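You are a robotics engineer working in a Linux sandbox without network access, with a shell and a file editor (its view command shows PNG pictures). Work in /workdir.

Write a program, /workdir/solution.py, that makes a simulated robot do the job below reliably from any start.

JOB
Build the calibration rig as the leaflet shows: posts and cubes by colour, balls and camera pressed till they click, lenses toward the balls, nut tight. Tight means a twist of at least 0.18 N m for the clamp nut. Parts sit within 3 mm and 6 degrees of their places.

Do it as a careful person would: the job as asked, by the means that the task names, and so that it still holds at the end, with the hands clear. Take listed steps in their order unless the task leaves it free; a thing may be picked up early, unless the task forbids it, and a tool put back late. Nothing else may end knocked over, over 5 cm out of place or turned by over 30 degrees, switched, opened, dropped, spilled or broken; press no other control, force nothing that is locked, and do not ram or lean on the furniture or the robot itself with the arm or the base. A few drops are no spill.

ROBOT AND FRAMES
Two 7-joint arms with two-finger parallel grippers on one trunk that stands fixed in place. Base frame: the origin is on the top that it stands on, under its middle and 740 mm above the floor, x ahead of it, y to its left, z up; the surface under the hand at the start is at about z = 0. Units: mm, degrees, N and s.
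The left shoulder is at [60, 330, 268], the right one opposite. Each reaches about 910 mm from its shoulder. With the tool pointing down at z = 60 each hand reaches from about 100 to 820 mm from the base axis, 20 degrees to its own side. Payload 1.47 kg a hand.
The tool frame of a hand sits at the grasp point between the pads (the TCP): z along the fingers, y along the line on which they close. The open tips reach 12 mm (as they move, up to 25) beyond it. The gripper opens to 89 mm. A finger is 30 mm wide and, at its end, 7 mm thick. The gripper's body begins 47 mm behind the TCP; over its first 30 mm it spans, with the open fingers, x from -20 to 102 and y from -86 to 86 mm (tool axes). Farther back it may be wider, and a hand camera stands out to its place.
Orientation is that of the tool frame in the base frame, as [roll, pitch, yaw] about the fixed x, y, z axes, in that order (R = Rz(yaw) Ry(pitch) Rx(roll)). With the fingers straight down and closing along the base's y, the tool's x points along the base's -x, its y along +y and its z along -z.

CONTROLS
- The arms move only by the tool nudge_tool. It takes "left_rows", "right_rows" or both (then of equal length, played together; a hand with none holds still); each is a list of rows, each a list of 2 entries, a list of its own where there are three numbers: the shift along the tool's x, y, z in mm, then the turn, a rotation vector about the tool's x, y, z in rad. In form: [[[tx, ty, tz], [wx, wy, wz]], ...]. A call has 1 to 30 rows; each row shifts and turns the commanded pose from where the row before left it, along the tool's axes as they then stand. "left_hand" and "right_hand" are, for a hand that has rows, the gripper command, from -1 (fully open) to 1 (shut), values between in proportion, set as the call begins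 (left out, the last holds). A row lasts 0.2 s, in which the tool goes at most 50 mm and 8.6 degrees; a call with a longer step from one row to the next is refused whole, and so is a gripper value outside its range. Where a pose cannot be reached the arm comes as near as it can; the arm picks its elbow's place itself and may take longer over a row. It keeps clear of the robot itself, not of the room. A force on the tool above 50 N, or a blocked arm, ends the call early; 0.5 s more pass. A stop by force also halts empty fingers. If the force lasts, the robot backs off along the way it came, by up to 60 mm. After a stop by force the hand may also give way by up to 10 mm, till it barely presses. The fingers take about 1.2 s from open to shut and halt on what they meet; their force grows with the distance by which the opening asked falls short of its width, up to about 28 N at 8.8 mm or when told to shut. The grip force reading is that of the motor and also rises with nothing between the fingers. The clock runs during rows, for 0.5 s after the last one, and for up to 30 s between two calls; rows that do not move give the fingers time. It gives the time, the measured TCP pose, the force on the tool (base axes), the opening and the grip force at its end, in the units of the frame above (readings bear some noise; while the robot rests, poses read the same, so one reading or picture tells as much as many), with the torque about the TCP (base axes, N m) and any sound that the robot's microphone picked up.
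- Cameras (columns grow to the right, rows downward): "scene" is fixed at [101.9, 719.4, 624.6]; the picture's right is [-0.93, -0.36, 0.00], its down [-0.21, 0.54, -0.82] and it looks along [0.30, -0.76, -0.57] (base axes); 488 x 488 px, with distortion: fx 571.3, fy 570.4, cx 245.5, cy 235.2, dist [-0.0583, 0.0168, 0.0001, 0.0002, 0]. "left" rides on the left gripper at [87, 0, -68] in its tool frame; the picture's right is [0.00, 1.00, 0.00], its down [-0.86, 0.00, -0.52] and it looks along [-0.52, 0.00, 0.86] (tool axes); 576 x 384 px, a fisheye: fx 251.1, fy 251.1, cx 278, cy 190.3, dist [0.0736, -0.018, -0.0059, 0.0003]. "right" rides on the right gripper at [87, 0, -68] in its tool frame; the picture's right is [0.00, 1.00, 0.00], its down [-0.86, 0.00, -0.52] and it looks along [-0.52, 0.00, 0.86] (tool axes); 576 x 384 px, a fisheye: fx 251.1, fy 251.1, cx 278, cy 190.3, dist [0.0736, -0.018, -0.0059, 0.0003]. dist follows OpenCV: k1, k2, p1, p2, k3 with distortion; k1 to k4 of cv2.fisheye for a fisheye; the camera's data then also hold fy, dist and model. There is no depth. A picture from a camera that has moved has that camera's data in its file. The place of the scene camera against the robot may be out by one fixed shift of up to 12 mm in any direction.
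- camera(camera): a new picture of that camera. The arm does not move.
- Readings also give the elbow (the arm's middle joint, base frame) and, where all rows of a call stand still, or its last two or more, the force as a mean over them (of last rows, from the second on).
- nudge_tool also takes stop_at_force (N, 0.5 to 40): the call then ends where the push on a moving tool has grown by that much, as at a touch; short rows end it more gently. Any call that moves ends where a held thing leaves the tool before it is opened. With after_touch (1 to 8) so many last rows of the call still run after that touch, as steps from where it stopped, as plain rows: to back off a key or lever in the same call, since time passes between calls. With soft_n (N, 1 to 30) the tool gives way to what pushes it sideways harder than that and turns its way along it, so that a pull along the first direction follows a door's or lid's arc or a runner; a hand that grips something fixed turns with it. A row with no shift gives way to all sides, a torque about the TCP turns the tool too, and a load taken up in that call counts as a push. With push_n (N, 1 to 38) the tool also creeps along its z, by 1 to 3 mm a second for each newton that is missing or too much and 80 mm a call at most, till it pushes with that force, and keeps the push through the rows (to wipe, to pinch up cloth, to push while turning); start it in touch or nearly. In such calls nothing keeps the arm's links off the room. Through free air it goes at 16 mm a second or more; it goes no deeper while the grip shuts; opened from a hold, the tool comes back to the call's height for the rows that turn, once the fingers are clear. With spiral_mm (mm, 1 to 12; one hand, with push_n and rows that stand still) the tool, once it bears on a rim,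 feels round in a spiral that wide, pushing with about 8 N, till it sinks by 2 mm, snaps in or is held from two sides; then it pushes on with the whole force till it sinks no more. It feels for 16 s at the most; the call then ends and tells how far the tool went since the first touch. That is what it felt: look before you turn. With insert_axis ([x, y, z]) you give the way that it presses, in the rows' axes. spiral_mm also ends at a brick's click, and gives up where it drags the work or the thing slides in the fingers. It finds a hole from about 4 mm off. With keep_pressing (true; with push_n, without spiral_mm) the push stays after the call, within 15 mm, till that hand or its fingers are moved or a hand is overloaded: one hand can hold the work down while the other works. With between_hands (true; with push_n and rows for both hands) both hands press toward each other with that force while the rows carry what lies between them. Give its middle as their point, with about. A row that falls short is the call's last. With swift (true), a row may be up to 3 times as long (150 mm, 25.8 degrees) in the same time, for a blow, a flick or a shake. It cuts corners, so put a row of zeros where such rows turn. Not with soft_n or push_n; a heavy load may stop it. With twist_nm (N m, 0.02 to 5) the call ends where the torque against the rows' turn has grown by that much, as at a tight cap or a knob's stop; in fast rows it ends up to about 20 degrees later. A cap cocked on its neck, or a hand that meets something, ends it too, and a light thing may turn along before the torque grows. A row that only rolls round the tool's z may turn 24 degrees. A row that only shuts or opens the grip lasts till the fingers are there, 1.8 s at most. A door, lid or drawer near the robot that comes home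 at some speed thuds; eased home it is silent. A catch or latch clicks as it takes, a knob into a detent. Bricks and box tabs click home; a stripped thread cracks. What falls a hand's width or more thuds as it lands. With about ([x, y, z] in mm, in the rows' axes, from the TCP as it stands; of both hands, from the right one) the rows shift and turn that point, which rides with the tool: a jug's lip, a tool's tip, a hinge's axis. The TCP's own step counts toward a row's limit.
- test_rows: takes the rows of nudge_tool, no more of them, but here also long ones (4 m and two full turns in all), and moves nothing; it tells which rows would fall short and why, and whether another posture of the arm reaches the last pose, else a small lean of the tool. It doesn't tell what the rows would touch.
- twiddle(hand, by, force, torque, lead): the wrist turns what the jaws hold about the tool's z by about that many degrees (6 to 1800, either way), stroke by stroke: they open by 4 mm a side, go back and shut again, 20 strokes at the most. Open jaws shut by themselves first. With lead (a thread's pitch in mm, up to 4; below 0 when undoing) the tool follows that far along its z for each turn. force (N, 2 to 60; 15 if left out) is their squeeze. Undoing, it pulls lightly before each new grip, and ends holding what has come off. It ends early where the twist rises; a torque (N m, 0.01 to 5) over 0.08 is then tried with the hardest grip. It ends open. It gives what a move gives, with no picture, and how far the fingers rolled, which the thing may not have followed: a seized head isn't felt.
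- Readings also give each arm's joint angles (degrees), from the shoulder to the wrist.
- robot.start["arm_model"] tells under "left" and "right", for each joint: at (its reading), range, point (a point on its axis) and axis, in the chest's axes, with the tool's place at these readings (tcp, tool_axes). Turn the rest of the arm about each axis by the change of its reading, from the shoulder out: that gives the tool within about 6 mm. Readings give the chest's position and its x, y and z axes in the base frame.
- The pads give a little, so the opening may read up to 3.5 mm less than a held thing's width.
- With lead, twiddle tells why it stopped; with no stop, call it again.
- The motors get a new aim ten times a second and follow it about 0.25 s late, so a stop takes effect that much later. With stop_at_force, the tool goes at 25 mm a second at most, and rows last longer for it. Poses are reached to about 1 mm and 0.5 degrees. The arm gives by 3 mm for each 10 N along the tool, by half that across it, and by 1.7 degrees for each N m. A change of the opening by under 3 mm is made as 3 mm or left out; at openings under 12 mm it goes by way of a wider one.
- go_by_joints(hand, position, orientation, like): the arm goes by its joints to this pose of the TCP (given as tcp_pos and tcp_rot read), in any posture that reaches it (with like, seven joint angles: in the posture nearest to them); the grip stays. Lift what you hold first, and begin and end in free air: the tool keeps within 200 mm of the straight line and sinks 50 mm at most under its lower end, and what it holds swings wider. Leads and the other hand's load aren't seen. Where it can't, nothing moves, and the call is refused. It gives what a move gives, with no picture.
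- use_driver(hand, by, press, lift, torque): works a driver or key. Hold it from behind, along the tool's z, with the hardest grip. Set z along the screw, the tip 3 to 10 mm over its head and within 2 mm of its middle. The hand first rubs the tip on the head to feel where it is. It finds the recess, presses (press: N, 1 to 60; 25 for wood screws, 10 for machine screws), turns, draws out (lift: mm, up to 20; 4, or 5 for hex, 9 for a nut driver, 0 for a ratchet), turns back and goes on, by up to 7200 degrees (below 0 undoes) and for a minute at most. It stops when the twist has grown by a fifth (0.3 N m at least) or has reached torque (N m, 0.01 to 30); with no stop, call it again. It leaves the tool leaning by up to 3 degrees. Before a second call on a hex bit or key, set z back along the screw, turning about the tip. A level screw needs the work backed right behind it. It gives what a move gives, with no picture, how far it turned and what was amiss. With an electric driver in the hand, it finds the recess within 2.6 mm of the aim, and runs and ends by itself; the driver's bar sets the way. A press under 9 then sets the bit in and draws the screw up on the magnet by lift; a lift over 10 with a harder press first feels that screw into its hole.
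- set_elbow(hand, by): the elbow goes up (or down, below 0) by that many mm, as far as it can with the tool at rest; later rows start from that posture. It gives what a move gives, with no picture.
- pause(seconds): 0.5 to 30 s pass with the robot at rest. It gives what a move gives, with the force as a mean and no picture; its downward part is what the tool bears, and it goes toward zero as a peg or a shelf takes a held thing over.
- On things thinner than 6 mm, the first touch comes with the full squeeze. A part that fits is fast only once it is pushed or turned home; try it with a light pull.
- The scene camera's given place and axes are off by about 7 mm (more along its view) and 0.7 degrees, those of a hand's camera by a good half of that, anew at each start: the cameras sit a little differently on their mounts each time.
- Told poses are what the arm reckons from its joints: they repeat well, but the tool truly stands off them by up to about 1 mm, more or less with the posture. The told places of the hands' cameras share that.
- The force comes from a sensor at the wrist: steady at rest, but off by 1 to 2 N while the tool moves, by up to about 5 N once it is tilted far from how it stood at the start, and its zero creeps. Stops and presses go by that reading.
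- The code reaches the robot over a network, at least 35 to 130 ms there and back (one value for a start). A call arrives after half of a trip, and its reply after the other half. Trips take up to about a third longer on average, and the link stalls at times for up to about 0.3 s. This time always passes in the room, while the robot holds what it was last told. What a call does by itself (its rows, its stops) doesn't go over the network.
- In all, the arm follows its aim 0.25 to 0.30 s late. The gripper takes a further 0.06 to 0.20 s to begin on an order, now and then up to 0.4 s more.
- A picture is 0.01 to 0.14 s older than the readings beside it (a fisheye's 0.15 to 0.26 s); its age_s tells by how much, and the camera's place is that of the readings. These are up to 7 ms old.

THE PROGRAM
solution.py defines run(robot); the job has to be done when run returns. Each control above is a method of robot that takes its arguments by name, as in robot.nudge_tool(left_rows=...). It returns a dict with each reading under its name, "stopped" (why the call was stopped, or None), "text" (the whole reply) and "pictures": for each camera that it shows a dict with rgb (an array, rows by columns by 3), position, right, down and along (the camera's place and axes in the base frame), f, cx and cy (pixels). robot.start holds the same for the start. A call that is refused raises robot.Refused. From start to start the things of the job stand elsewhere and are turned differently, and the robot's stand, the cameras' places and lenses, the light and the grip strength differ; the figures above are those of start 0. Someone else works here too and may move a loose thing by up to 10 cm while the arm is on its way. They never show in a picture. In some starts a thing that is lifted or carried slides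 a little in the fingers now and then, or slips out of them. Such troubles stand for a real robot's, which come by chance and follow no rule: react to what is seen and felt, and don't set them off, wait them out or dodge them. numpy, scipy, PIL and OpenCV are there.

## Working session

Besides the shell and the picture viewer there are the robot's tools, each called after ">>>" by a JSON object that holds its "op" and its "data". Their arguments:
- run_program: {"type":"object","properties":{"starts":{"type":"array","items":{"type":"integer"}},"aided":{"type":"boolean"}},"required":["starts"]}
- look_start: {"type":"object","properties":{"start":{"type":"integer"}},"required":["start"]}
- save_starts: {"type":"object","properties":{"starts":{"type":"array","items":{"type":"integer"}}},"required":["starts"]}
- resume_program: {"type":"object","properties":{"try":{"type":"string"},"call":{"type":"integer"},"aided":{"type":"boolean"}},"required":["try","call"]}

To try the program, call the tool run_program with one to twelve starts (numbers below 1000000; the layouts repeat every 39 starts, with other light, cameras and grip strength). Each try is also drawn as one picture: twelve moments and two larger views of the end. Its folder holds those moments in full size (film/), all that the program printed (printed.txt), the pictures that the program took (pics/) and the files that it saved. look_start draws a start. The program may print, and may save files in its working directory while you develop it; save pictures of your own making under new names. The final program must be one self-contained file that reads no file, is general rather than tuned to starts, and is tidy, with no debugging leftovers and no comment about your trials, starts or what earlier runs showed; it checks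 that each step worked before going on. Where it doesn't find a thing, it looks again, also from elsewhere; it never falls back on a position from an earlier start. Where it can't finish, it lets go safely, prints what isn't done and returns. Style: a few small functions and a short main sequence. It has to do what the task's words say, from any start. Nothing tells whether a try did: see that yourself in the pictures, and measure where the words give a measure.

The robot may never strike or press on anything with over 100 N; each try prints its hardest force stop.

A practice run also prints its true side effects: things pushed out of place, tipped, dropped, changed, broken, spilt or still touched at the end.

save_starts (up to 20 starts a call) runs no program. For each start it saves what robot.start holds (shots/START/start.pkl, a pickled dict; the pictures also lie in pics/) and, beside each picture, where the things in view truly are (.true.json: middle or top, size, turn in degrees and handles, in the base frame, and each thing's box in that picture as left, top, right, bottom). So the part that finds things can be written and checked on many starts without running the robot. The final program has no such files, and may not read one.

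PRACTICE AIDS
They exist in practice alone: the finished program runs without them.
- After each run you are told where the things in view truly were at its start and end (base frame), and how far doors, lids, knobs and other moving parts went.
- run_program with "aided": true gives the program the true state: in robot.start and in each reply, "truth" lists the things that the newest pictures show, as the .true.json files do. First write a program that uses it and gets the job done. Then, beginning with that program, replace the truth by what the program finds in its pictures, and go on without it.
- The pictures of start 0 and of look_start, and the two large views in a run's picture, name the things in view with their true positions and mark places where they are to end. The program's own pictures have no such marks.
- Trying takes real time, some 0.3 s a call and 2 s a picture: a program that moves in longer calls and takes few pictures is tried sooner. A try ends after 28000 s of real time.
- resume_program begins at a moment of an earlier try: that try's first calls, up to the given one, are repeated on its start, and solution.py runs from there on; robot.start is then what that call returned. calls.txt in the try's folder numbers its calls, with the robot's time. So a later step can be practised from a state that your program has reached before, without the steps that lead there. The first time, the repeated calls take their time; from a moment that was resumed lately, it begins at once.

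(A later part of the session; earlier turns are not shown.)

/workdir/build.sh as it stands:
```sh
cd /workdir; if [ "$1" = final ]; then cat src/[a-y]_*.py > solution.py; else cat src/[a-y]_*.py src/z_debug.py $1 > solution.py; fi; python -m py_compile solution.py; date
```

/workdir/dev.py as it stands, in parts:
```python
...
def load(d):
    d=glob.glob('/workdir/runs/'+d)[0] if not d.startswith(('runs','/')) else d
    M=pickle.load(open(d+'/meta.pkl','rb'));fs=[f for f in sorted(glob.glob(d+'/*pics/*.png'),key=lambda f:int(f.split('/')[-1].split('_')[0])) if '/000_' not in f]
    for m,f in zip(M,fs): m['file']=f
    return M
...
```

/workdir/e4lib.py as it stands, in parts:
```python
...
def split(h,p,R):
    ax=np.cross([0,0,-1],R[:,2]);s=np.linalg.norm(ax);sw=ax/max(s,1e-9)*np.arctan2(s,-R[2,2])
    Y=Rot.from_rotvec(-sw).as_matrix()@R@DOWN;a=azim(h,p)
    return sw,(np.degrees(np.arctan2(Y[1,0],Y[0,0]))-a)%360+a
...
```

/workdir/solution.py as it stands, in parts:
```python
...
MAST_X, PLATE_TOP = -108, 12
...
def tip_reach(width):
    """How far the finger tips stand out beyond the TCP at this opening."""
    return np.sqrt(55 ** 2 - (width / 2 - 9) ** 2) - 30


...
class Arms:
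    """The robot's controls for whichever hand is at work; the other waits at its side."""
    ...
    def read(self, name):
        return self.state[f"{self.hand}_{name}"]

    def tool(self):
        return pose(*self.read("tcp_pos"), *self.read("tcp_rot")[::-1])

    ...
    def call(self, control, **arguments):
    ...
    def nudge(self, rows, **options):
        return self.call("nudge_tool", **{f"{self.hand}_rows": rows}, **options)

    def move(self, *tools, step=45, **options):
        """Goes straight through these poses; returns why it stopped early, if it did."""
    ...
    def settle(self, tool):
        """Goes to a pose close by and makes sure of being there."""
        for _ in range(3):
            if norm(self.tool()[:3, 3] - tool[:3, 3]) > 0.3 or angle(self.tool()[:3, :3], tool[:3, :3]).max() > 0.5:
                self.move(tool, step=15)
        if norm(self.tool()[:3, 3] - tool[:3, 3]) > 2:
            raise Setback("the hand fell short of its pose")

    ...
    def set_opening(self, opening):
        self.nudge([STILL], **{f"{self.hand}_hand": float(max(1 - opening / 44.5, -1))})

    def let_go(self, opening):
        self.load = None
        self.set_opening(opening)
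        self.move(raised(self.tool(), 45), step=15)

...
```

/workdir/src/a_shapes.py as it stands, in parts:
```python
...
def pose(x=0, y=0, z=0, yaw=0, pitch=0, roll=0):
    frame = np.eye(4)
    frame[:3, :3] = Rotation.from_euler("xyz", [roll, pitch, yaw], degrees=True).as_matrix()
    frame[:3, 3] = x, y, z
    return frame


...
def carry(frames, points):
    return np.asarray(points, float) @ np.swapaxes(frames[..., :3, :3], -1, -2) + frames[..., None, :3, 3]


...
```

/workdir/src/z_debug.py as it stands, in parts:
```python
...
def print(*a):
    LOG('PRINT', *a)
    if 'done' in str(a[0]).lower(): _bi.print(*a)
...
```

```bash
cd /workdir && cat > lean.py <<'EOF'
from k1 import *
for d in sorted(glob.glob('runs/'+sys.argv[1])):
    M=pickle.load(open(d+'/meta.pkl','rb'));base=None;seq=[]
    for i,m in enumerate(M):
        T={t['name']:t for t in m['truth'] or []}
        if 'rig base' not in T: continue
        t=T['rig base'];base=pose(*t['centre'][:2],0,t['yaw']);inv=np.linalg.inv(base)
        for n in ('camera mast','camera bracket','clamp nut','stereo camera'):
            if n in T:
                p=carry(inv,[T[n]['centre']])[0]
                if abs(p[1])<4 and -112<p[0]<-55 and 70<p[2]<(77 if 'mast' in n else 125 if 'brack' in n else 145): seq.append((n,i,p))
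    out=[]
    for n in ('camera mast','camera bracket','clamp nut','stereo camera'):
        s=[(i,p) for m,i,p in seq if m==n]
        if s: out.append('%s %s -> %s'%(n.split()[1],s[0][1].round(1).tolist(),s[-1][1].round(1).tolist()))
    print(d[5:],' | '.join(out))
print(M[-1]['truth'][0])
EOF
python lean.py '035*'; sed -n 40,90p src/c_plan.py; sed -n 195,275p src/a_shapes.py
```

```text
035_start75 mast [-108.6, 0.3, 75.0] -> [-108.6, 0.3, 75.0] | bracket [-86.5, 0.0, 122.0] -> [-86.5, 0.0, 123.0]
035_start76 mast [-107.0, 0.7, 75.0] -> [-108.0, 0.8, 75.0] | bracket [-86.1, 0.0, 122.0] -> [-86.1, 0.0, 123.0]
035_start77 mast [-108.2, -0.3, 75.0] -> [-108.1, 0.7, 75.0] | bracket [-87.1, -0.4, 122.0] -> [-87.1, -0.4, 123.0]
035_start78 mast [-107.3, 0.4, 75.0] -> [-107.3, 0.4, 75.0] | bracket [-86.4, 0.2, 122.0] -> [-86.4, 0.2, 123.0]
035_start79 mast [-108.6, 0.3, 75.0] -> [-108.3, -0.4, 75.0] | bracket [-87.3, -0.9, 122.0] -> [-87.3, -0.9, 123.0]
035_start80 mast [-108.2, -1.0, 75.0] -> [-108.2, -1.0, 75.0] | bracket [-87.0, -0.9, 122.0] -> [-87.0, -0.9, 123.0]
035_start81 mast [-108.0, -0.1, 75.0] -> [-108.0, -0.1, 75.0] | bracket [-84.0, -0.5, 122.0] -> [-86.0, -0.5, 123.0]
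035_start82 mast [-108.0, 0.0, 75.0] -> [-108.0, 0.0, 75.0] | bracket [-87.0, 0.0, 122.0] -> [-87.0, 0.0, 123.0]
035_start83 mast [-108.8, -0.3, 75.0] -> [-108.7, -1.3, 75.0] | bracket [-86.6, -0.6, 122.0] -> [-87.6, -0.7, 123.0]
035_start84 mast [-108.2, 0.4, 75.0] -> [-108.2, 0.4, 75.0] | bracket [-86.6, 1.1, 122.0] -> [-87.1, 0.2, 123.0]
035_start85 mast [-108.2, 0.2, 75.0] -> [-108.2, 0.2, 75.0] | bracket [-86.4, 0.2, 122.0] -> [-86.4, 0.2, 123.0]
035_start87 mast [-108.2, 0.6, 75.0] -> [-108.2, 0.6, 75.0] | bracket [-87.2, 0.1, 122.0] -> [-87.2, 0.1, 123.0]
{'name': 'rig base', 'centre': [424.0, 27.0, 17.0], 'size': [270.0, 160.0, 34.0], 'yaw': 4.0, 'tilt': 0, 'foot_top_z': [0.0, 34.0]}

    def twins(self, frame, slides):
        """The frames that put the part's main body in the same place, or so far along its axis."""
        body = self.shape.solids[0].corners
        flips = pose(*body.mean(0)) @ FLIPS @ pose(*-body.mean(0))
        flips = frame @ flips[norm(np.ptp(carry(flips, body), axis=1) - np.ptp(body, axis=0)) < 1]
        return np.vstack([flips[angle(flips[:, :3, 2], UP) < self.tilts[-1] + 10] @ pose(z=slide) for slide in slides])

    def stances(self, rests, step=None):
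        """The part at rest on z = 0 with its middle over the origin, by tilt and spin about its axis, at all yaws."""
        step = step or min(20, 600 / self.shape.radius)
        frames = np.array([pose(yaw=yaw, pitch=tilt) @ pose(yaw=spin) for tilt, spin in rests
                           for yaw in np.arange(0, 360 if tilt % 180 else 360 / self.symmetry, step)])
        frames[:, :2, 3] = -self.shape.centre(frames)[:, :2]
        frames[:, 2, 3] = -carry(frames, self.shape.corners)[..., 2].min(1)
        return frames

    @cached_property
    def grips(self):
        """Tool poses in the part's frame, with the width held and a cost for each."""
        grips = []
        for hold, (yaw, roll) in product(self.holds, self.jaws):
            jaw, extra = pose(*hold, yaw=yaw, roll=roll), 2 * (hold != self.holds[0])
            span = carry(np.linalg.inv(jaw), self.shape.corners)[:, 1]
            width = np.ptp(span).round(1)
            grips += [(jaw @ pose(pitch=pitch) @ pose(-aside, span.max() - width / 2, back - tip_reach(width)),
                       width, cost + extra) for pitch in range(0, 360, 10) for aside, back, cost in PAD_SPOTS]
        return [np.array(column) for column in zip(*grips)]


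ROUND = 24
SLENDER = dict(falls=((90, 0),), tilts=range(15, 136, 15))
MAST = Kind("mast", mast_shape(), [pose(MAST_X, 0, PLATE_TOP)], 22, 4, [(0, 0, z) for z in (92, 55, 18)], **SLENDER)
CUBES = [Kind(f"{colour} cube", cube_shape(colour), [pose(*xy, PLATE_TOP)], 14, 4, [(0, 0, 21), (0, 0, 13)])
         for colour, xy in PEGS.items()]
POSTS = [Kind(f"{colour} post", post_shape(colour), [pose(*xy, PLATE_TOP) for xy in SOCKETS[colour]], 14, ROUND,
              [(0, 0, z) for z in (length - 12, length / 2, 8)], **SLENDER) for colour, length in POST_LENGTH.items()]
BALL = Kind("ball", ball_shape(), [pose(*xy, PLATE_TOP + POST_LENGTH[c]) for c in SOCKETS for xy in SOCKETS[c]], 6, ROUND,
            [(0, 0, 20)], jaws=[(0, roll) for roll in (0, 40, -40, 60, -60, 80, -80)], rests=((77, 0), (0, 0), (100, 0)),
            falls=((130, 0),), tilts=range(90, 181, 15), finish="click")
BRACKET = Kind("bracket", bracket_shape(), [pose(MAST_X, 0, 114)], 16, 1, [(8, 0, 11), (45, 0, 12)], jaws=((0, 0), (180, 0)),
               falls=((174.5, 180), (70, 0), (70, 180)))
NUT = Kind("nut", nut_shape(), [pose(MAST_X, 0, 128)], 10, 8, [(0, 0, 12), (0, 0, 6)], jaws=((22.5, 0), (0, 90)),
           falls=((90, 22.5), (180, 0)), finish="twist")
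CAMERA = Kind("camera", camera_shape(), [pose(MAST_X + 40.5, 0, 128)], 4, 1, [(0, 0, 20), (0, 0, 12)],
              jaws=((0, 0), (180, 0), (90, 0), (270, 0), (0, 90), (0, -90)),
              falls=((90, 0), (90, 90), (90, 180), (90, 270), (180, 0)), finish="click")
STEPS = [[MAST], CUBES, POSTS, [BALL], [BRACKET], [NUT], [CAMERA]]
ORDER = sum(STEPS, [])
BASE, LEAFLET = base_shape(), leaflet_shape()
STAND = [box(22, 22, (-3, 0), "grey"), box(15, 15, (0, 18), "grey")]
        solids += [s.at(pose(*xy)) for s in (box(14.2, 14.2, (11.9, 12.6), colour), box(5, 5, (12, 26), colour))]
    return Shape(solids, 5.0)


SHEET = pose(z=5, yaw=-90, roll=60)


def leaflet_shape():
    """The lowest strip of the leaning sheet, with its two pictures of the rig."""
    sketch = np.array([(*xy, z) for xy in ((-153, 32), (-74, 11), (-52, 40), (-125, 57)) for z in (0, 0.3)])
    marks = [box(210, (0, 93), (-0.5, 0), "white"), box((42, 157), (11, 78), (0, 0.3), "dark"), Solid(sketch, "dark")]
    return Shape([solid.at(SHEET) for solid in marks], 8.0)


def mast_shape():
    stripes = [box((9.9, 10.2), 3, (2, 108), "groove").at(pose(yaw=yaw)) for yaw in range(0, 360, 90)]
    return Shape([box(10, 10, (0, 110), "grey"), rod(3, (110, 126), "grey", 12), *stripes])


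def post_shape(colour):
    length = POST_LENGTH[colour]
    return Shape([rod(6, (0, length), colour), rod(2.2, (length, length + 6), sides=12)])


def ball_shape():
    return Shape([Solid(12.1 * directions(200) + 20 * UP, "white"), rod(7, (0, 12), "dark", 14)], middle=(0, 0, 20))


def cube_shape(colour):
    tag = [box(12.2, 12.2, (16.9, 17.1), "dark"), box(7.5, 7.5, (17, 17.2), "grey"), box(2.8, 2.8, (17, 17.3), "dark")]
    faces = [pose(z=17)] + [pose(z=17, yaw=yaw, pitch=90) for yaw in range(0, 360, 90)]
    return Shape([box(17, 17, (0, 34), colour), box(5.3, 5.3, (-0.1, 0.1), colour), *[s.at(f) for f in faces for s in tag]])


def bracket_shape():
    below = [box((46, 52), 12, (0, 8)), box(13.5, 13.5, (0, 8), "purple"), box(10.5, 10.5, (-0.1, 0.1), "purple")]
    above = [box((24.5, 55.5), 26.5, (14, 18), "purple"), box((27.5, 52.5), 23.5, (17.9, 18.1), "purple")]
    return Shape([box((-16, 58), 28, (8, 14), "purple"), *below, *above, rod(3.5, (13.9, 14.1), "dark")])


def nut_shape():
    return Shape([rod(14.5, (4, 17), "dark", 8), rod(8.7, (0, 4), "yellow"), rod(3, (-0.1, 17.1), "dark", 12)])


def camera_shape():
    """The body is a little undersize, since its edges are rounded."""
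    lenses = [rod(5.5, (12, 16), "dark").at(pose(0, y, 17, pitch=90)) for y in (-12, 12)]
    return Shape([box(11.6, 22.7, (0.4, 29.6), "white"), box((11.9, 12.3), 20, (8, 26), "dark"), *lenses], middle=(0, 0, 15))


def tip_reach(width):
    """How far the finger tips stand out beyond the TCP at this opening."""
    return np.sqrt(55 ** 2 - (width / 2 - 9) ** 2) - 30


def fingers(width):
    inner, tip = width / 2, tip_reach(width)
    link = Solid(np.vstack([box(9, (inner + 5, inner + 26), (tip - 60, tip - 40)).corners,
                            box(9, (10, 52 + 0.85 * inner), (-80, tip - 69)).corners]))
    finger = [box(15, (inner, inner + 7), (tip - 12, tip)), box(15, (inner, inner + 13), (tip - 62, tip - 12)), link]
    return [solid.at(pose(yaw=yaw)) for yaw in (0, 180) for solid in finger]


LENS = pose(87, 0, -68, yaw=90, roll=-31.2)
HAND = [box((-20, 28), 52, (-100, -47)), box(38, 52, (-146, -100)), box((-57, -33), 16, (-119, -79)),
        box((73, 108), 14, (-98, -61)), box((38, 85), 14, (-125, -88)), rod(46, (-290, -146), sides=12)]
```

```bash
cd /workdir && cat src/d_robot.py
```

```text
# ---------------------------------------------------------------- the arms

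STILL = [[0, 0, 0], [0, 0, 0]]


class Setback(Exception):
    """A step didn't work out."""


class Lost(Exception):
    """A part has gone astray near this place."""

    def __init__(self, reason, place):
        super().__init__(reason)
        self.place = place


class Arms:
    """The robot's controls for whichever hand is at work; the other waits at its side."""

    def __init__(self, robot):
        self.robot, self.state, self.hand = robot, robot.start, "right"
        self.load, self.least_width, self.clicked, self.way_back = None, 0, False, {}
        self.cameras = {hand: Camera(robot.start["pictures"][hand]) for hand in SHOULDER}

    def read(self, name):
        return self.state[f"{self.hand}_{name}"]

    def tool(self):
        return pose(*self.read("tcp_pos"), *self.read("tcp_rot")[::-1])

    def above(self, tool):
        return self.read("tcp_pos")[2] - tool[2, 3]

    def call(self, control, **arguments):
        try:
            self.state = getattr(self.robot, control)(**arguments)
        except self.robot.Refused as refusal:
            raise Setback(f"refused: {refusal}")
        self.clicked |= any(word in self.state["text"].partition("heard")[2] for word in ("snap", "click"))
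        if self.load is not None and (self.read("width") < self.least_width or "left the tool" in str(self.state["stopped"])):
            self.let_go(2 * self.least_width + PLAY)
            raise Lost("it slipped out of the fingers", self.tool()[:3, 3])
        return self.state["stopped"]

    def nudge(self, rows, **options):
        return self.call("nudge_tool", **{f"{self.hand}_rows": rows}, **options)

    def move(self, *tools, step=45, **options):
        """Goes straight through these poses; returns why it stopped early, if it did."""
        rows = []
        for start, end in zip((self.tool(), *tools), tools):
            change = np.linalg.inv(start) @ end
            turn = Rotation.from_matrix(change[:3, :3]).as_rotvec()
            count = int(max(norm(change[:3, 3]) / step, norm(turn) / 0.145)) + 1
            rows += [[Rotation.from_rotvec(-turn * k / count).apply(change[:3, 3] / count).tolist(), (turn / count).tolist()]
                     for k in range(count)]
        for first in range(0, len(rows), 30):
            if self.nudge(rows[first:first + 30], **options):
                return self.state["stopped"]

    def settle(self, tool):
        """Goes to a pose close by and makes sure of being there."""
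        for _ in range(3):
            if norm(self.tool()[:3, 3] - tool[:3, 3]) > 0.3 or angle(self.tool()[:3, :3], tool[:3, :3]).max() > 0.5:
                self.move(tool, step=15)
        if norm(self.tool()[:3, 3] - tool[:3, 3]) > 2:
            raise Setback("the hand fell short of its pose")

    def outline(self):
        """Points on the hand and on what it holds, in the tool's frame."""
        points = hand_points(min(round(self.read("width")), 89), 0)
        return points if self.load is None else np.vstack([points, self.load])

    def way_to(self, goal, heights):
        """A free way, or None; out of a corner it first leads the empty hand back as it came."""
        way, back = route(self.hand, self.tool(), goal, heights, self.outline()), self.way_back.get(self.hand)
        if way is not None or back is None or self.load is not None:
            return way
        way = route(self.hand, back[-1], goal, heights, self.outline())
        return None if way is None else np.concatenate([back, way])

    def rise_to(self, height):
        self.move(pose(z=max(height - self.tool()[2, 3], 0)) @ self.tool())

    def raise_elbow(self):
        """Takes out, bit by bit, the twist that the upper arm gathers, which would let the elbow sink."""
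        _, lean, twist, elbow, forearm, bend, _ = joints = self.read("joint angles")
        if abs(twist) > 90:
            self.rise_to(300)
        tool, side = self.tool(), -np.sign(SHOULDER[self.hand][1])
        x, y, _ = arm_shape(self.hand, tool[None, :3, 3], tool[None, :3, 2])[0][0] - SHOULDER[self.hand]
        bearing, roll = side * np.degrees([np.arctan2(y, x), to_polar(self.hand, tool)[6]])
        upright = [bearing, lean * (abs(twist) < 60), 0, elbow, forearm * (abs(twist) < 60), bend, roll]
        place = dict(hand=self.hand, position=self.read("tcp_pos"), orientation=self.read("tcp_rot"))
        with suppress(Setback):
            for posture in np.linspace(joints, upright, int(abs(twist) / 25) + 1)[1:]:
                self.call("go_by_joints", **place, like=posture.tolist())

    def step_aside(self, heights):
        """Moves off from the nearer shoulder, where there is room, so that a halted hand can rise."""
        away = unit(min(((self.tool()[:3, 3] - shoulder) * (1, 1, 0) for shoulder in SHOULDER.values()), key=norm))
        steps = [pose(*carry(pose(yaw=yaw), [far * away])[0]) @ self.tool() for far in (20, 10) for yaw in (0, 40, -40, 75, -75)]
        free = [tool for tool in steps if heights.gap(carry(tool, self.outline()), SNUG).min() > 0]
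        self.move(*free[:1], stop_at_force=5)

    def travel(self, goal, heights):
        way = self.way_to(goal, heights)
        if way is None:
            raise Setback("the arm has no free way")
        for leg in [way[:1], *np.array_split([*way[1:], goal], len(way) // 8 + 1)]:
            stopped = self.move(*leg, step=45 if self.load is None else 25)
            if not stopped and norm((self.tool() - goal)[:2, 3]) > 12:
                self.raise_elbow()
            if stopped or norm((self.tool() - leg[-1])[:3, 3]) > 12:
                self.way_back[self.hand] = None
                self.step_aside(heights)
                raise Setback(f"the arm didn't get there: {stopped or 'out of reach'}")
        self.way_back[self.hand] = way[::-1]

    def set_opening(self, opening):
        self.nudge([STILL], **{f"{self.hand}_hand": float(max(1 - opening / 44.5, -1))})

    def let_go(self, opening):
        self.load = None
        self.set_opening(opening)
        self.move(raised(self.tool(), 45), step=15)

    def view(self, shaded=False):
        self.call("pause", seconds=0.5)
        picture = self.robot.camera(camera=self.hand)["pictures"][self.hand]
        return View(picture, self.cameras[self.hand], self.read("width"), shaded)

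    def reach_one(self, tools, heights):
        """Travels to the first of these poses that the arm gets to, and returns it."""
        missed = []
        for tool in tools:
            fresh = all(angle(tool[:3, 0], other[:3, 0]) + norm((tool - other)[:3, 3]) / 3 > 40 for other in missed)
            if fresh and len(missed) < 3 and self.way_to(tool, heights) is not None:
                with suppress(Setback):
                    self.travel(tool, heights)
                    return tool
                missed.append(tool)
        raise Setback("the arm has no free way")

    def around(self, places, height, roll):
        """Upright poses at these bearings and distances from the shoulder; angles count toward the hand's own side."""
        side = np.radians(np.sign(SHOULDER[self.hand][1]))
        return from_polar(self.hand, np.array([(side * bearing, far, height, 0, 0, -1, side * roll) for bearing, far in places]))
```

```bash
cd /workdir && cp solution.py solution_036.py && cat > /tmp/t_lean.py <<'EOF'


def run(robot):
    arms = Arms.__new__(Arms)
    arms.robot, arms.state, arms.hand = robot, robot.start, "left"
    arms.load, arms.least_width, arms.clicked, arms.way_back = None, 0, False, {}
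    B = {}
    def tell(tag):
        arms.call("pause", seconds=1)
        T = {}
        for c in ("left", "scene"):
            for t in robot.camera(camera=c).get("truth") or []:
                T[t["name"]] = t
        if "rig base" in T:
            t = T["rig base"]; B[0] = pose(*t["centre"][:2], 0, t["yaw"])
        inv = np.linalg.inv(B[0])
        print(tag, "tcp", carry(inv, [arms.read("tcp_pos")])[0].round(1), "F", (inv[:3, :3] @ arms.read("contact_force")).round(1), "w", arms.read("width"),
              [(n.split()[1], carry(inv, [T[n]["centre"]])[0].round(1).tolist(), T[n]["tilt"]) for n in ("camera mast", "camera bracket", "clamp nut", "stereo camera") if n in T], T["rig base"]["centre"])
    print(robot.start["text"][-300:])
    tell("after click")
    for _ in range(8):
        if arms.read("contact_force")[2] < 2:
            break
        arms.move(pose(z=max(0.6, 0.2 * arms.read("contact_force")[2])) @ arms.tool(), step=2)
    tell("eased")
    here = arms.tool()
    arms.set_opening(60)
    tell("open")
    tell("open, later")
    arms.set_opening(0)
    tell("shut")
    for back in (2, 4):
        arms.move(pose(*(-back * B[0][:3, 0])) @ here, step=1)
        tell(f"back {back}")
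        arms.set_opening(60)
        tell("open")
        arms.call("pause", seconds=10)
        tell("open, later")
        here = arms.tool()
        arms.set_opening(0)
    arms.let_go(60)
    tell("clear")
EOF
cat src/[a-y]_*.py /tmp/t_lean.py > solution.py; tail -12 runs/036_start98/calls.txt
```

```text
1052 1893.2 s nudge_tool
1053 1894.2 s nudge_tool
1054 1895.4 s nudge_tool
1055 1896.6 s nudge_tool
1056 1897.9 s nudge_tool
1057 1899.1 s nudge_tool
1058 1900.1 s nudge_tool
1059 1901.3 s nudge_tool
1060 1902.5 s nudge_tool
1061 1904.7 s nudge_tool
1062 1906.1 s nudge_tool
1063 1907.1 s nudge_tool
```

>>> {"op": "resume_program", "data": {"try": "036_start98", "call": 1060, "aided": true}}

```text
start 98: the program ran to its end; ended at 1966 s after 55 calls; force stops 0; side effects: none; picture: runs/037_start98/film.png
truly, at the start (base frame, mm): rig base middle [339.0, 62.0, 17.0], turned -89.0 degrees; red post middle [392.0, -242.0, 29.0], turned -90.0 degrees; yellow post middle [392.0, -138.0, 39.0], turned -90.0 degrees; blue post middle [448.0, -190.0, 49.0], turned -90.0 degrees; red post middle [392.0, -190.0, 29.0], turned -90.0 degrees; blue post middle [448.0, -242.0, 49.0], turned -90.0 degrees; yellow post middle [448.0, -138.0, 39.0], turned -90.0 degrees; green tag cube middle [205.0, 220.0, 17.0], turned -71.0 degrees; orange tag cube middle [272.0, 372.0, 17.0], turned 58.0 degrees; camera mast middle [460.0, 270.0, 66.0], turned -90.0 degrees; camera bracket middle [486.0, 23.0, 9.0], turned -105.0 degrees; marker ball middle [106.0, -44.0, 11.0], turned 80.0 degrees; marker ball middle [141.0, -170.0, 11.0], turned 98.0 degrees; marker ball middle [155.0, -257.0, 11.0], turned 124.0 degrees; marker ball middle [452.0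, -85.0, 11.0], turned 151.0 degrees; marker ball middle [353.0, -193.0, 12.0], turned 74.0 degrees
truly, at the end (base frame, mm): rig base middle [339.0, 63.0, 17.0], turned -89.0 degrees; red post middle [280.0, 86.0, 38.0], turned -44.0 degrees; yellow post middle [396.0, 89.0, 48.0], turned -149.0 degrees; blue post middle [301.0, -52.0, 58.0], turned -55.0 degrees; red post middle [381.0, -49.0, 38.0], turned -37.0 degrees; blue post middle [398.0, 19.0, 58.0], turned -152.0 degrees; yellow post middle [281.0, 16.0, 48.0], turned -110.0 degrees; green tag cube middle [280.0, 151.0, 29.0], turned -89.0 degrees; orange tag cube middle [392.0, 154.0, 29.0], turned 91.0 degrees; camera mast middle [336.0, 169.0, 75.0], turned -89.0 degrees; camera bracket middle [336.0, 147.0, 123.0], turned -89.0 degrees; marker ball middle [396.0, 89.0, 93.0], turned -164.0 degrees; marker ball middle [281.0, 16.0, 93.0], turned 91.0 degrees; marker ball middle [280.0, 86.0, 73.0], turned -151.0 degrees; marker ball middle [398.0, 19.0, 113.0], turned 151.0 degrees; marker ball middle [381.0, -49.0, 73.0], turned -164.0 degrees
orce: 0.0
right_joint angles: [-49.3, -10.9, -28.3, 117.0, -5.4, 72.7, 4.4]
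right_elbow: [35.0, -339.0, 564.0]
left joints allow a turn about the tool's z of: [130.0, -270.0]
chest position: [-0.1, -0.2, 268.0]
chest axes: [[1.0, 0.0, 0.0003], [0.0, 1.0, 0.0001], [-0.0003, -0.0001, 1.0]]
heard: snap
after click tcp [-65.6   0.4 156.9] F [ 6.8 -0.2 27.9] w 46.0 [('mast', [-107.0, -0.1, 75.0], 1), ('bracket', [-85.0, 0.5, 123.0], 1)] [339.0, 63.0, 17.0]
eased tcp [-70.1  -1.8 158.6] F [4.2 5.1 3.2] w 46.0 [('mast', [-109.0, -1.1, 75.0], 2), ('bracket', [-89.0, -1.4, 124.0], 2)] [339.0, 63.0, 17.0]
open tcp [-70.   -1.7 158.6] F [-1.6  0.1  0.3] w 60.0 [('mast', [-106.0, -1.1, 75.0], 2), ('bracket', [-84.0, -0.5, 123.0], 2)] [339.0, 63.0, 17.0]
open, later tcp [-70.   -1.7 158.6] F [-1.5  0.   0.3] w 60.0 [('mast', [-106.0, -1.1, 75.0], 2), ('bracket', [-84.0, -0.5, 123.0], 2)] [339.0, 63.0, 17.0]
shut tcp [-69.9  -1.6 158.8] F [-1.4  0.3  0.8] w 46.0 [('mast', [-106.0, -1.1, 75.0], 2), ('bracket', [-84.0, -1.5, 123.0], 2)] [339.0, 63.0, 17.0]
back 2 tcp [-72.   -2.4 159.3] F [2.4 5.3 4. ] w 46.0 [('mast', [-107.1, -2.1, 75.0], 1), ('bracket', [-85.1, -2.5, 123.0], 1)] [339.0, 63.0, 17.0]
open tcp [-71.9  -2.3 159.3] F [-1.9  0.3  0.7] w 60.0 [('mast', [-106.0, -1.1, 75.0], 2), ('bracket', [-84.0, -0.5, 123.0], 2)] [339.0, 63.0, 17.0]
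open, later tcp [-71.9  -2.3 159.3] F [-1.7  0.2  0.5] w 60.0 [('mast', [-106.0, -1.1, 75.0], 2), ('bracket', [-84.0, -0.5, 123.0], 2)] [339.0, 63.0, 17.0]
back 4 tcp [-75.1  -1.7 160.1] F [3.9 3.2 7.7] w 46.0 [('mast', [-108.0, -1.1, 75.0], 1), ('bracket', [-86.0, -1.5, 123.0], 1)] [339.0, 63.0, 17.0]
open tcp [-75.   -1.6 160.1] F [-1.9  0.   0.9] w 60.0 [('mast', [-106.0, -1.1, 75.0], 2), ('bracket', [-84.0, -0.5, 123.0], 2)] [339.0, 63.0, 17.0]
open, later tcp [-75.   -1.6 160.1] F [-1.9 -0.2  0.8] w 60.0 [('mast', [-106.0, -1.1, 75.0], 2), ('bracket', [-84.0, -0.5, 123.0], 2)] [339.0, 63.0, 17.0]
clear tcp [-78.4  -3.7 198.9] F [-1.6 -0.1  0.6] w 60.0 [('mast', [-106.0, -1.1, 75.0], 2), ('bracket', [-84.0, -1.5, 123.0], 2)] [339.0, 63.0, 17.0]
```

```bash
cd /workdir && python - <<'EOF'
s=open('/tmp/t_lean.py').read()
s=s[:s.index('    print(robot.start["text"]')]+'''    tell("after click")
    arms.let_go(60)
    arms.set_opening(0)
    tell("clear")
    base = B[0]
    up = arms.tool().copy()
    R = up.copy(); R[:3, 3] = 0
    def at(x, z=123):
        return pose(*carry(base, [[MAST_X + 58 + 15 + x, 0, z + tip_reach(0)]])[0]) @ R
    for depth, step in ((-4, 0.4), (-5, 0.2), (-4, 1.0)):
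        arms.move(at(10, 190), at(10), step=15)
        arms.settle(at(10))
        tell("before")
        print(arms.move(at(depth), step=1, stop_at_force=4))
        tell(f"pushed {depth}")
        arms.move(at(2), step=step)
        arms.move(at(10), step=3)
        tell(f"eased {step}")
        arms.call("pause", seconds=10)
        tell("10 s")
        arms.call("pause", seconds=30)
        tell("40 s")
    arms.move(at(10, 220))
    tell("clear")
'''
open('/tmp/t_lean2.py','w').write(s)
EOF
cat src/[a-y]_*.py /tmp/t_lean2.py > solution.py
```

```text
(no output)
```

>>> {"op": "resume_program", "data": {"try": "036_start98", "call": 1060, "aided": true}}

```text
start 98: the program ran to its end; ended at 2099 s after 85 calls; force stops 0; side effects: none; picture: runs/038_start98/film.png
truly, at the start (base frame, mm): rig base middle [339.0, 62.0, 17.0], turned -89.0 degrees; red post middle [392.0, -242.0, 29.0], turned -90.0 degrees; yellow post middle [392.0, -138.0, 39.0], turned -90.0 degrees; blue post middle [448.0, -190.0, 49.0], turned -90.0 degrees; red post middle [392.0, -190.0, 29.0], turned -90.0 degrees; blue post middle [448.0, -242.0, 49.0], turned -90.0 degrees; yellow post middle [448.0, -138.0, 39.0], turned -90.0 degrees; green tag cube middle [205.0, 220.0, 17.0], turned -71.0 degrees; orange tag cube middle [272.0, 372.0, 17.0], turned 58.0 degrees; camera mast middle [460.0, 270.0, 66.0], turned -90.0 degrees; camera bracket middle [486.0, 23.0, 9.0], turned -105.0 degrees; marker ball middle [106.0, -44.0, 11.0], turned 80.0 degrees; marker ball middle [141.0, -170.0, 11.0], turned 98.0 degrees; marker ball middle [155.0, -257.0, 11.0], turned 124.0 degrees; marker ball middle [452.0, -85.0, 11.0], turned 151.0 degrees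; marker ball middle [353.0, -193.0, 12.0], turned 74.0 degrees
truly, at the end (base frame, mm): rig base middle [339.0, 63.0, 17.0], turned -89.0 degrees; red post middle [280.0, 86.0, 38.0], turned -44.0 degrees; yellow post middle [396.0, 89.0, 48.0], turned -149.0 degrees; blue post middle [301.0, -52.0, 58.0], turned -55.0 degrees; red post middle [381.0, -49.0, 38.0], turned -37.0 degrees; blue post middle [398.0, 19.0, 58.0], turned -152.0 degrees; yellow post middle [281.0, 16.0, 48.0], turned -110.0 degrees; green tag cube middle [280.0, 151.0, 29.0], turned -89.0 degrees; orange tag cube middle [392.0, 154.0, 29.0], turned 91.0 degrees; camera mast middle [336.0, 169.0, 75.0], turned -89.0 degrees; camera bracket middle [337.0, 147.0, 123.0], turned -89.0 degrees; marker ball middle [396.0, 89.0, 93.0], turned -164.0 degrees; marker ball middle [281.0, 16.0, 93.0], turned 91.0 degrees; marker ball middle [280.0, 86.0, 73.0], turned -151.0 degrees; marker ball middle [398.0, 19.0, 113.0], turned 151.0 degrees; marker ball middle [301.0, -52.0, 113.0], turned 91.0 degrees
9.0, 63.0, 17.0]
eased 0.4 tcp [-24.5  -0.4 147.2] F [-1.6  0.1  0.8] w 0.0 [('mast', [-106.0, -1.1, 75.0], 2), ('bracket', [-84.0, -0.5, 123.0], 2)] [339.0, 63.0, 17.0]
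10 s tcp [-24.5  -0.4 147.2] F [-1.7 -0.1  0.5] w 0.0 [('mast', [-106.0, -1.1, 75.0], 2), ('bracket', [-84.0, -0.5, 123.0], 2)] [339.0, 63.0, 17.0]
40 s tcp [-24.5  -0.4 147.2] F [-2.   0.   0.5] w 0.0 [('mast', [-106.0, -1.1, 75.0], 2), ('bracket', [-84.0, -0.5, 123.0], 2)] [339.0, 63.0, 17.0]
before tcp [-24.3   0.3 146.9] F [-2.  -0.1  0.7] w 0.0 [('mast', [-106.0, -1.1, 75.0], 2), ('bracket', [-84.0, -0.5, 123.0], 2)] [339.0, 63.0, 17.0]
stopped in row 15 (left hand): the force on the tool changed by as much as was asked; the commanded pose now lies on the row's line, as far along as the tool got
pushed -5 tcp [-36.    0.5 149. ] F [ 0.6 -0.4  2.2] w 0.0 [('mast', [-109.0, -1.1, 75.0], 2), ('bracket', [-90.0, -0.4, 124.0], 2)] [339.0, 63.0, 17.0]
eased 0.2 tcp [-2.510e+01 -1.000e-01  1.479e+02] F [-1.8  0.1  0.7] w 0.0 [('mast', [-106.0, -1.1, 75.0], 2), ('bracket', [-84.0, -0.5, 123.0], 2)] [339.0, 63.0, 17.0]
10 s tcp [-2.510e+01 -1.000e-01  1.479e+02] F [-1.7  0.2  0.9] w 0.0 [('mast', [-106.0, -1.1, 75.0], 2), ('bracket', [-84.0, -0.5, 123.0], 2)] [339.0, 63.0, 17.0]
40 s tcp [-2.510e+01 -1.000e-01  1.479e+02] F [-1.6  0.2  0.7] w 0.0 [('mast', [-106.0, -1.1, 75.0], 2), ('bracket', [-84.0, -0.5, 123.0], 2)] [339.0, 63.0, 17.0]
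before tcp [-25.3   0.2 147.8] F [-1.6  0.2  0.3] w 0.0 [('mast', [-106.0, -1.1, 75.0], 2), ('bracket', [-84.0, -0.5, 123.0], 2)] [339.0, 63.0, 17.0]
stopped in row 14 (left hand): the force on the tool changed by as much as was asked; the commanded pose now lies on the row's line, as far along as the tool got
pushed -4 tcp [-36.2   0.2 147.3] F [0.6 0.3 1.9] w 0.0 [('mast', [-109.0, -1.1, 75.0], 2), ('bracket', [-90.0, -0.4, 124.0], 2)] [339.0, 63.0, 17.0]
eased 1.0 tcp [-24.5  -0.7 147.5] F [-1.9  0.3  1.1] w 0.0 [('mast', [-106.0, -1.1, 75.0], 2), ('bracket', [-84.0, -0.5, 123.0], 2)] [339.0, 63.0, 17.0]
10 s tcp [-24.5  -0.7 147.5] F [-2.   0.1  1.2] w 0.0 [('mast', [-106.0, -1.1, 75.0], 2), ('bracket', [-84.0, -0.5, 123.0], 2)] [339.0, 63.0, 17.0]
40 s tcp [-24.5  -0.7 147.5] F [-1.9  0.1  1.3] w 0.0 [('mast', [-106.0, -1.1, 75.0], 2), ('bracket', [-84.0, -0.5, 123.0], 2)] [339.0, 63.0, 17.0]
clear tcp [-2.520e+01 -1.000e-01  2.448e+02] F [-1.7  0.2  0.9] w 0.0 [('mast', [-106.0, -1.1, 75.0], 2), ('bracket', [-84.0, -0.5, 123.0], 2)] [339.0, 63.0, 17.0]
```

```bash
cd /workdir && python - <<'EOF'
s=open('/tmp/t_lean.py').read()
s=s[:s.index('    print(robot.start["text"]')]+'''    tell("after click")
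    arms.let_go(60)
    base = B[0]
    R = arms.tool().copy(); R[:3, 3] = 0
    at = lambda z: pose(*carry(base, [[MAST_X + 2, 0, z + tip_reach(28)]])[0]) @ R
    arms.set_opening(42)
    arms.move(at(175), at(135), step=10)
    arms.settle(at(135))
    arms.set_opening(0)
    arms.call("pause", seconds=1)
    y0 = arms.read("tcp_rot")[2]
    print("grip", arms.read("width"), arms.read("moment"))
    for _ in range(14):
        arms.nudge([[[0, 0, 0], [0, 0, np.radians(0.8)]]])
        print(round(arms.read("tcp_rot")[2] - y0, 1), arms.read("moment")[2], arms.read("width"), end=" | ")
        if abs(arms.read("moment")[2]) > 0.22:
            break
    arms.let_go(42)
    tell("clear")
'''
open('/tmp/t_nut.py','w').write(s)
EOF
cat src/[a-y]_*.py /tmp/t_nut.py > solution.py
```

```text
(no output)
```

>>> {"op": "resume_program", "data": {"try": "036_start98", "call": 1060, "aided": true}}

```text
start 98: the program ran to its end; ended at 1923 s after 20 calls; force stops 0; side effects: none; picture: runs/039_start98/film.png
truly, at the start (base frame, mm): rig base middle [339.0, 62.0, 17.0], turned -89.0 degrees; red post middle [392.0, -242.0, 29.0], turned -90.0 degrees; yellow post middle [392.0, -138.0, 39.0], turned -90.0 degrees; blue post middle [448.0, -190.0, 49.0], turned -90.0 degrees; red post middle [392.0, -190.0, 29.0], turned -90.0 degrees; blue post middle [448.0, -242.0, 49.0], turned -90.0 degrees; yellow post middle [448.0, -138.0, 39.0], turned -90.0 degrees; green tag cube middle [205.0, 220.0, 17.0], turned -71.0 degrees; orange tag cube middle [272.0, 372.0, 17.0], turned 58.0 degrees; camera mast middle [460.0, 270.0, 66.0], turned -90.0 degrees; camera bracket middle [486.0, 23.0, 9.0], turned -105.0 degrees; marker ball middle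 [106.0, -44.0, 11.0], turned 80.0 degrees; marker ball middle [141.0, -170.0, 11.0], turned 98.0 degrees; marker ball middle [155.0, -257.0, 11.0], turned 124.0 degrees; marker ball middle [452.0, -85.0, 11.0], turned 151.0 degrees; marker ball middle [353.0, -193.0, 12.0], turned 74.0 degrees
truly, at the end (base frame, mm): rig base middle [339.0, 63.0, 17.0], turned -89.0 degrees; red post middle [280.0, 86.0, 38.0], turned -44.0 degrees; yellow post middle [396.0, 89.0, 48.0], turned -149.0 degrees; blue post middle [301.0, -52.0, 58.0], turned -55.0 degrees; red post middle [381.0, -49.0, 38.0], turned -37.0 degrees; blue post middle [398.0, 19.0, 58.0], turned -152.0 degrees; yellow post middle [281.0, 16.0, 48.0], turned -110.0 degrees; green tag cube middle [280.0, 151.0, 29.0], turned -89.0 degrees; orange tag cube middle [392.0, 154.0, 29.0], turned 91.0 degrees; camera mast middle [336.0, 169.0, 75.0], turned -89.0 degrees; camera bracket middle [337.0, 147.0, 123.0], turned -89.0 degrees; marker ball middle [396.0, 89.0, 93.0], turned -164.0 degrees; marker ball middle [281.0, 16.0, 93.0], turned 91.0 degrees; marker ball middle [280.0, 86.0, 73.0], turned -151.0 degrees; marker ball middle [398.0, 19.0, 113.0], turned 151.0 degrees; clamp nut middle [336.0, 167.0, 137.0], turned 162.0 degrees
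after click tcp [-65.6   0.4 156.9] F [ 6.8 -0.2 27.9] w 46.0 [('mast', [-107.0, -0.1, 75.0], 1), ('bracket', [-85.0, 0.5, 123.0], 1)] [339.0, 63.0, 17.0]
grip 27.2 [-0.25, 0.06, 0.02]
-0.6 0.08 27.2 | -1.4 0.2 27.2 | -2.0 0.27 27.2 | clear tcp [-106.3    0.7  204.8] F [-1.5  0.   0.7] w 42.4 [('mast', [-106.0, -1.1, 75.0], 2), ('bracket', [-84.0, -0.5, 123.0], 2), ('nut', [-104.0, -1.2, 137.0], 2)] [339.0, 63.0, 17.0]
```

```bash
cd /workdir && sh build.sh final && cmp solution.py runs/036_start98/solution.py && echo identical
```

```text
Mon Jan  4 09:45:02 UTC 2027
identical
```

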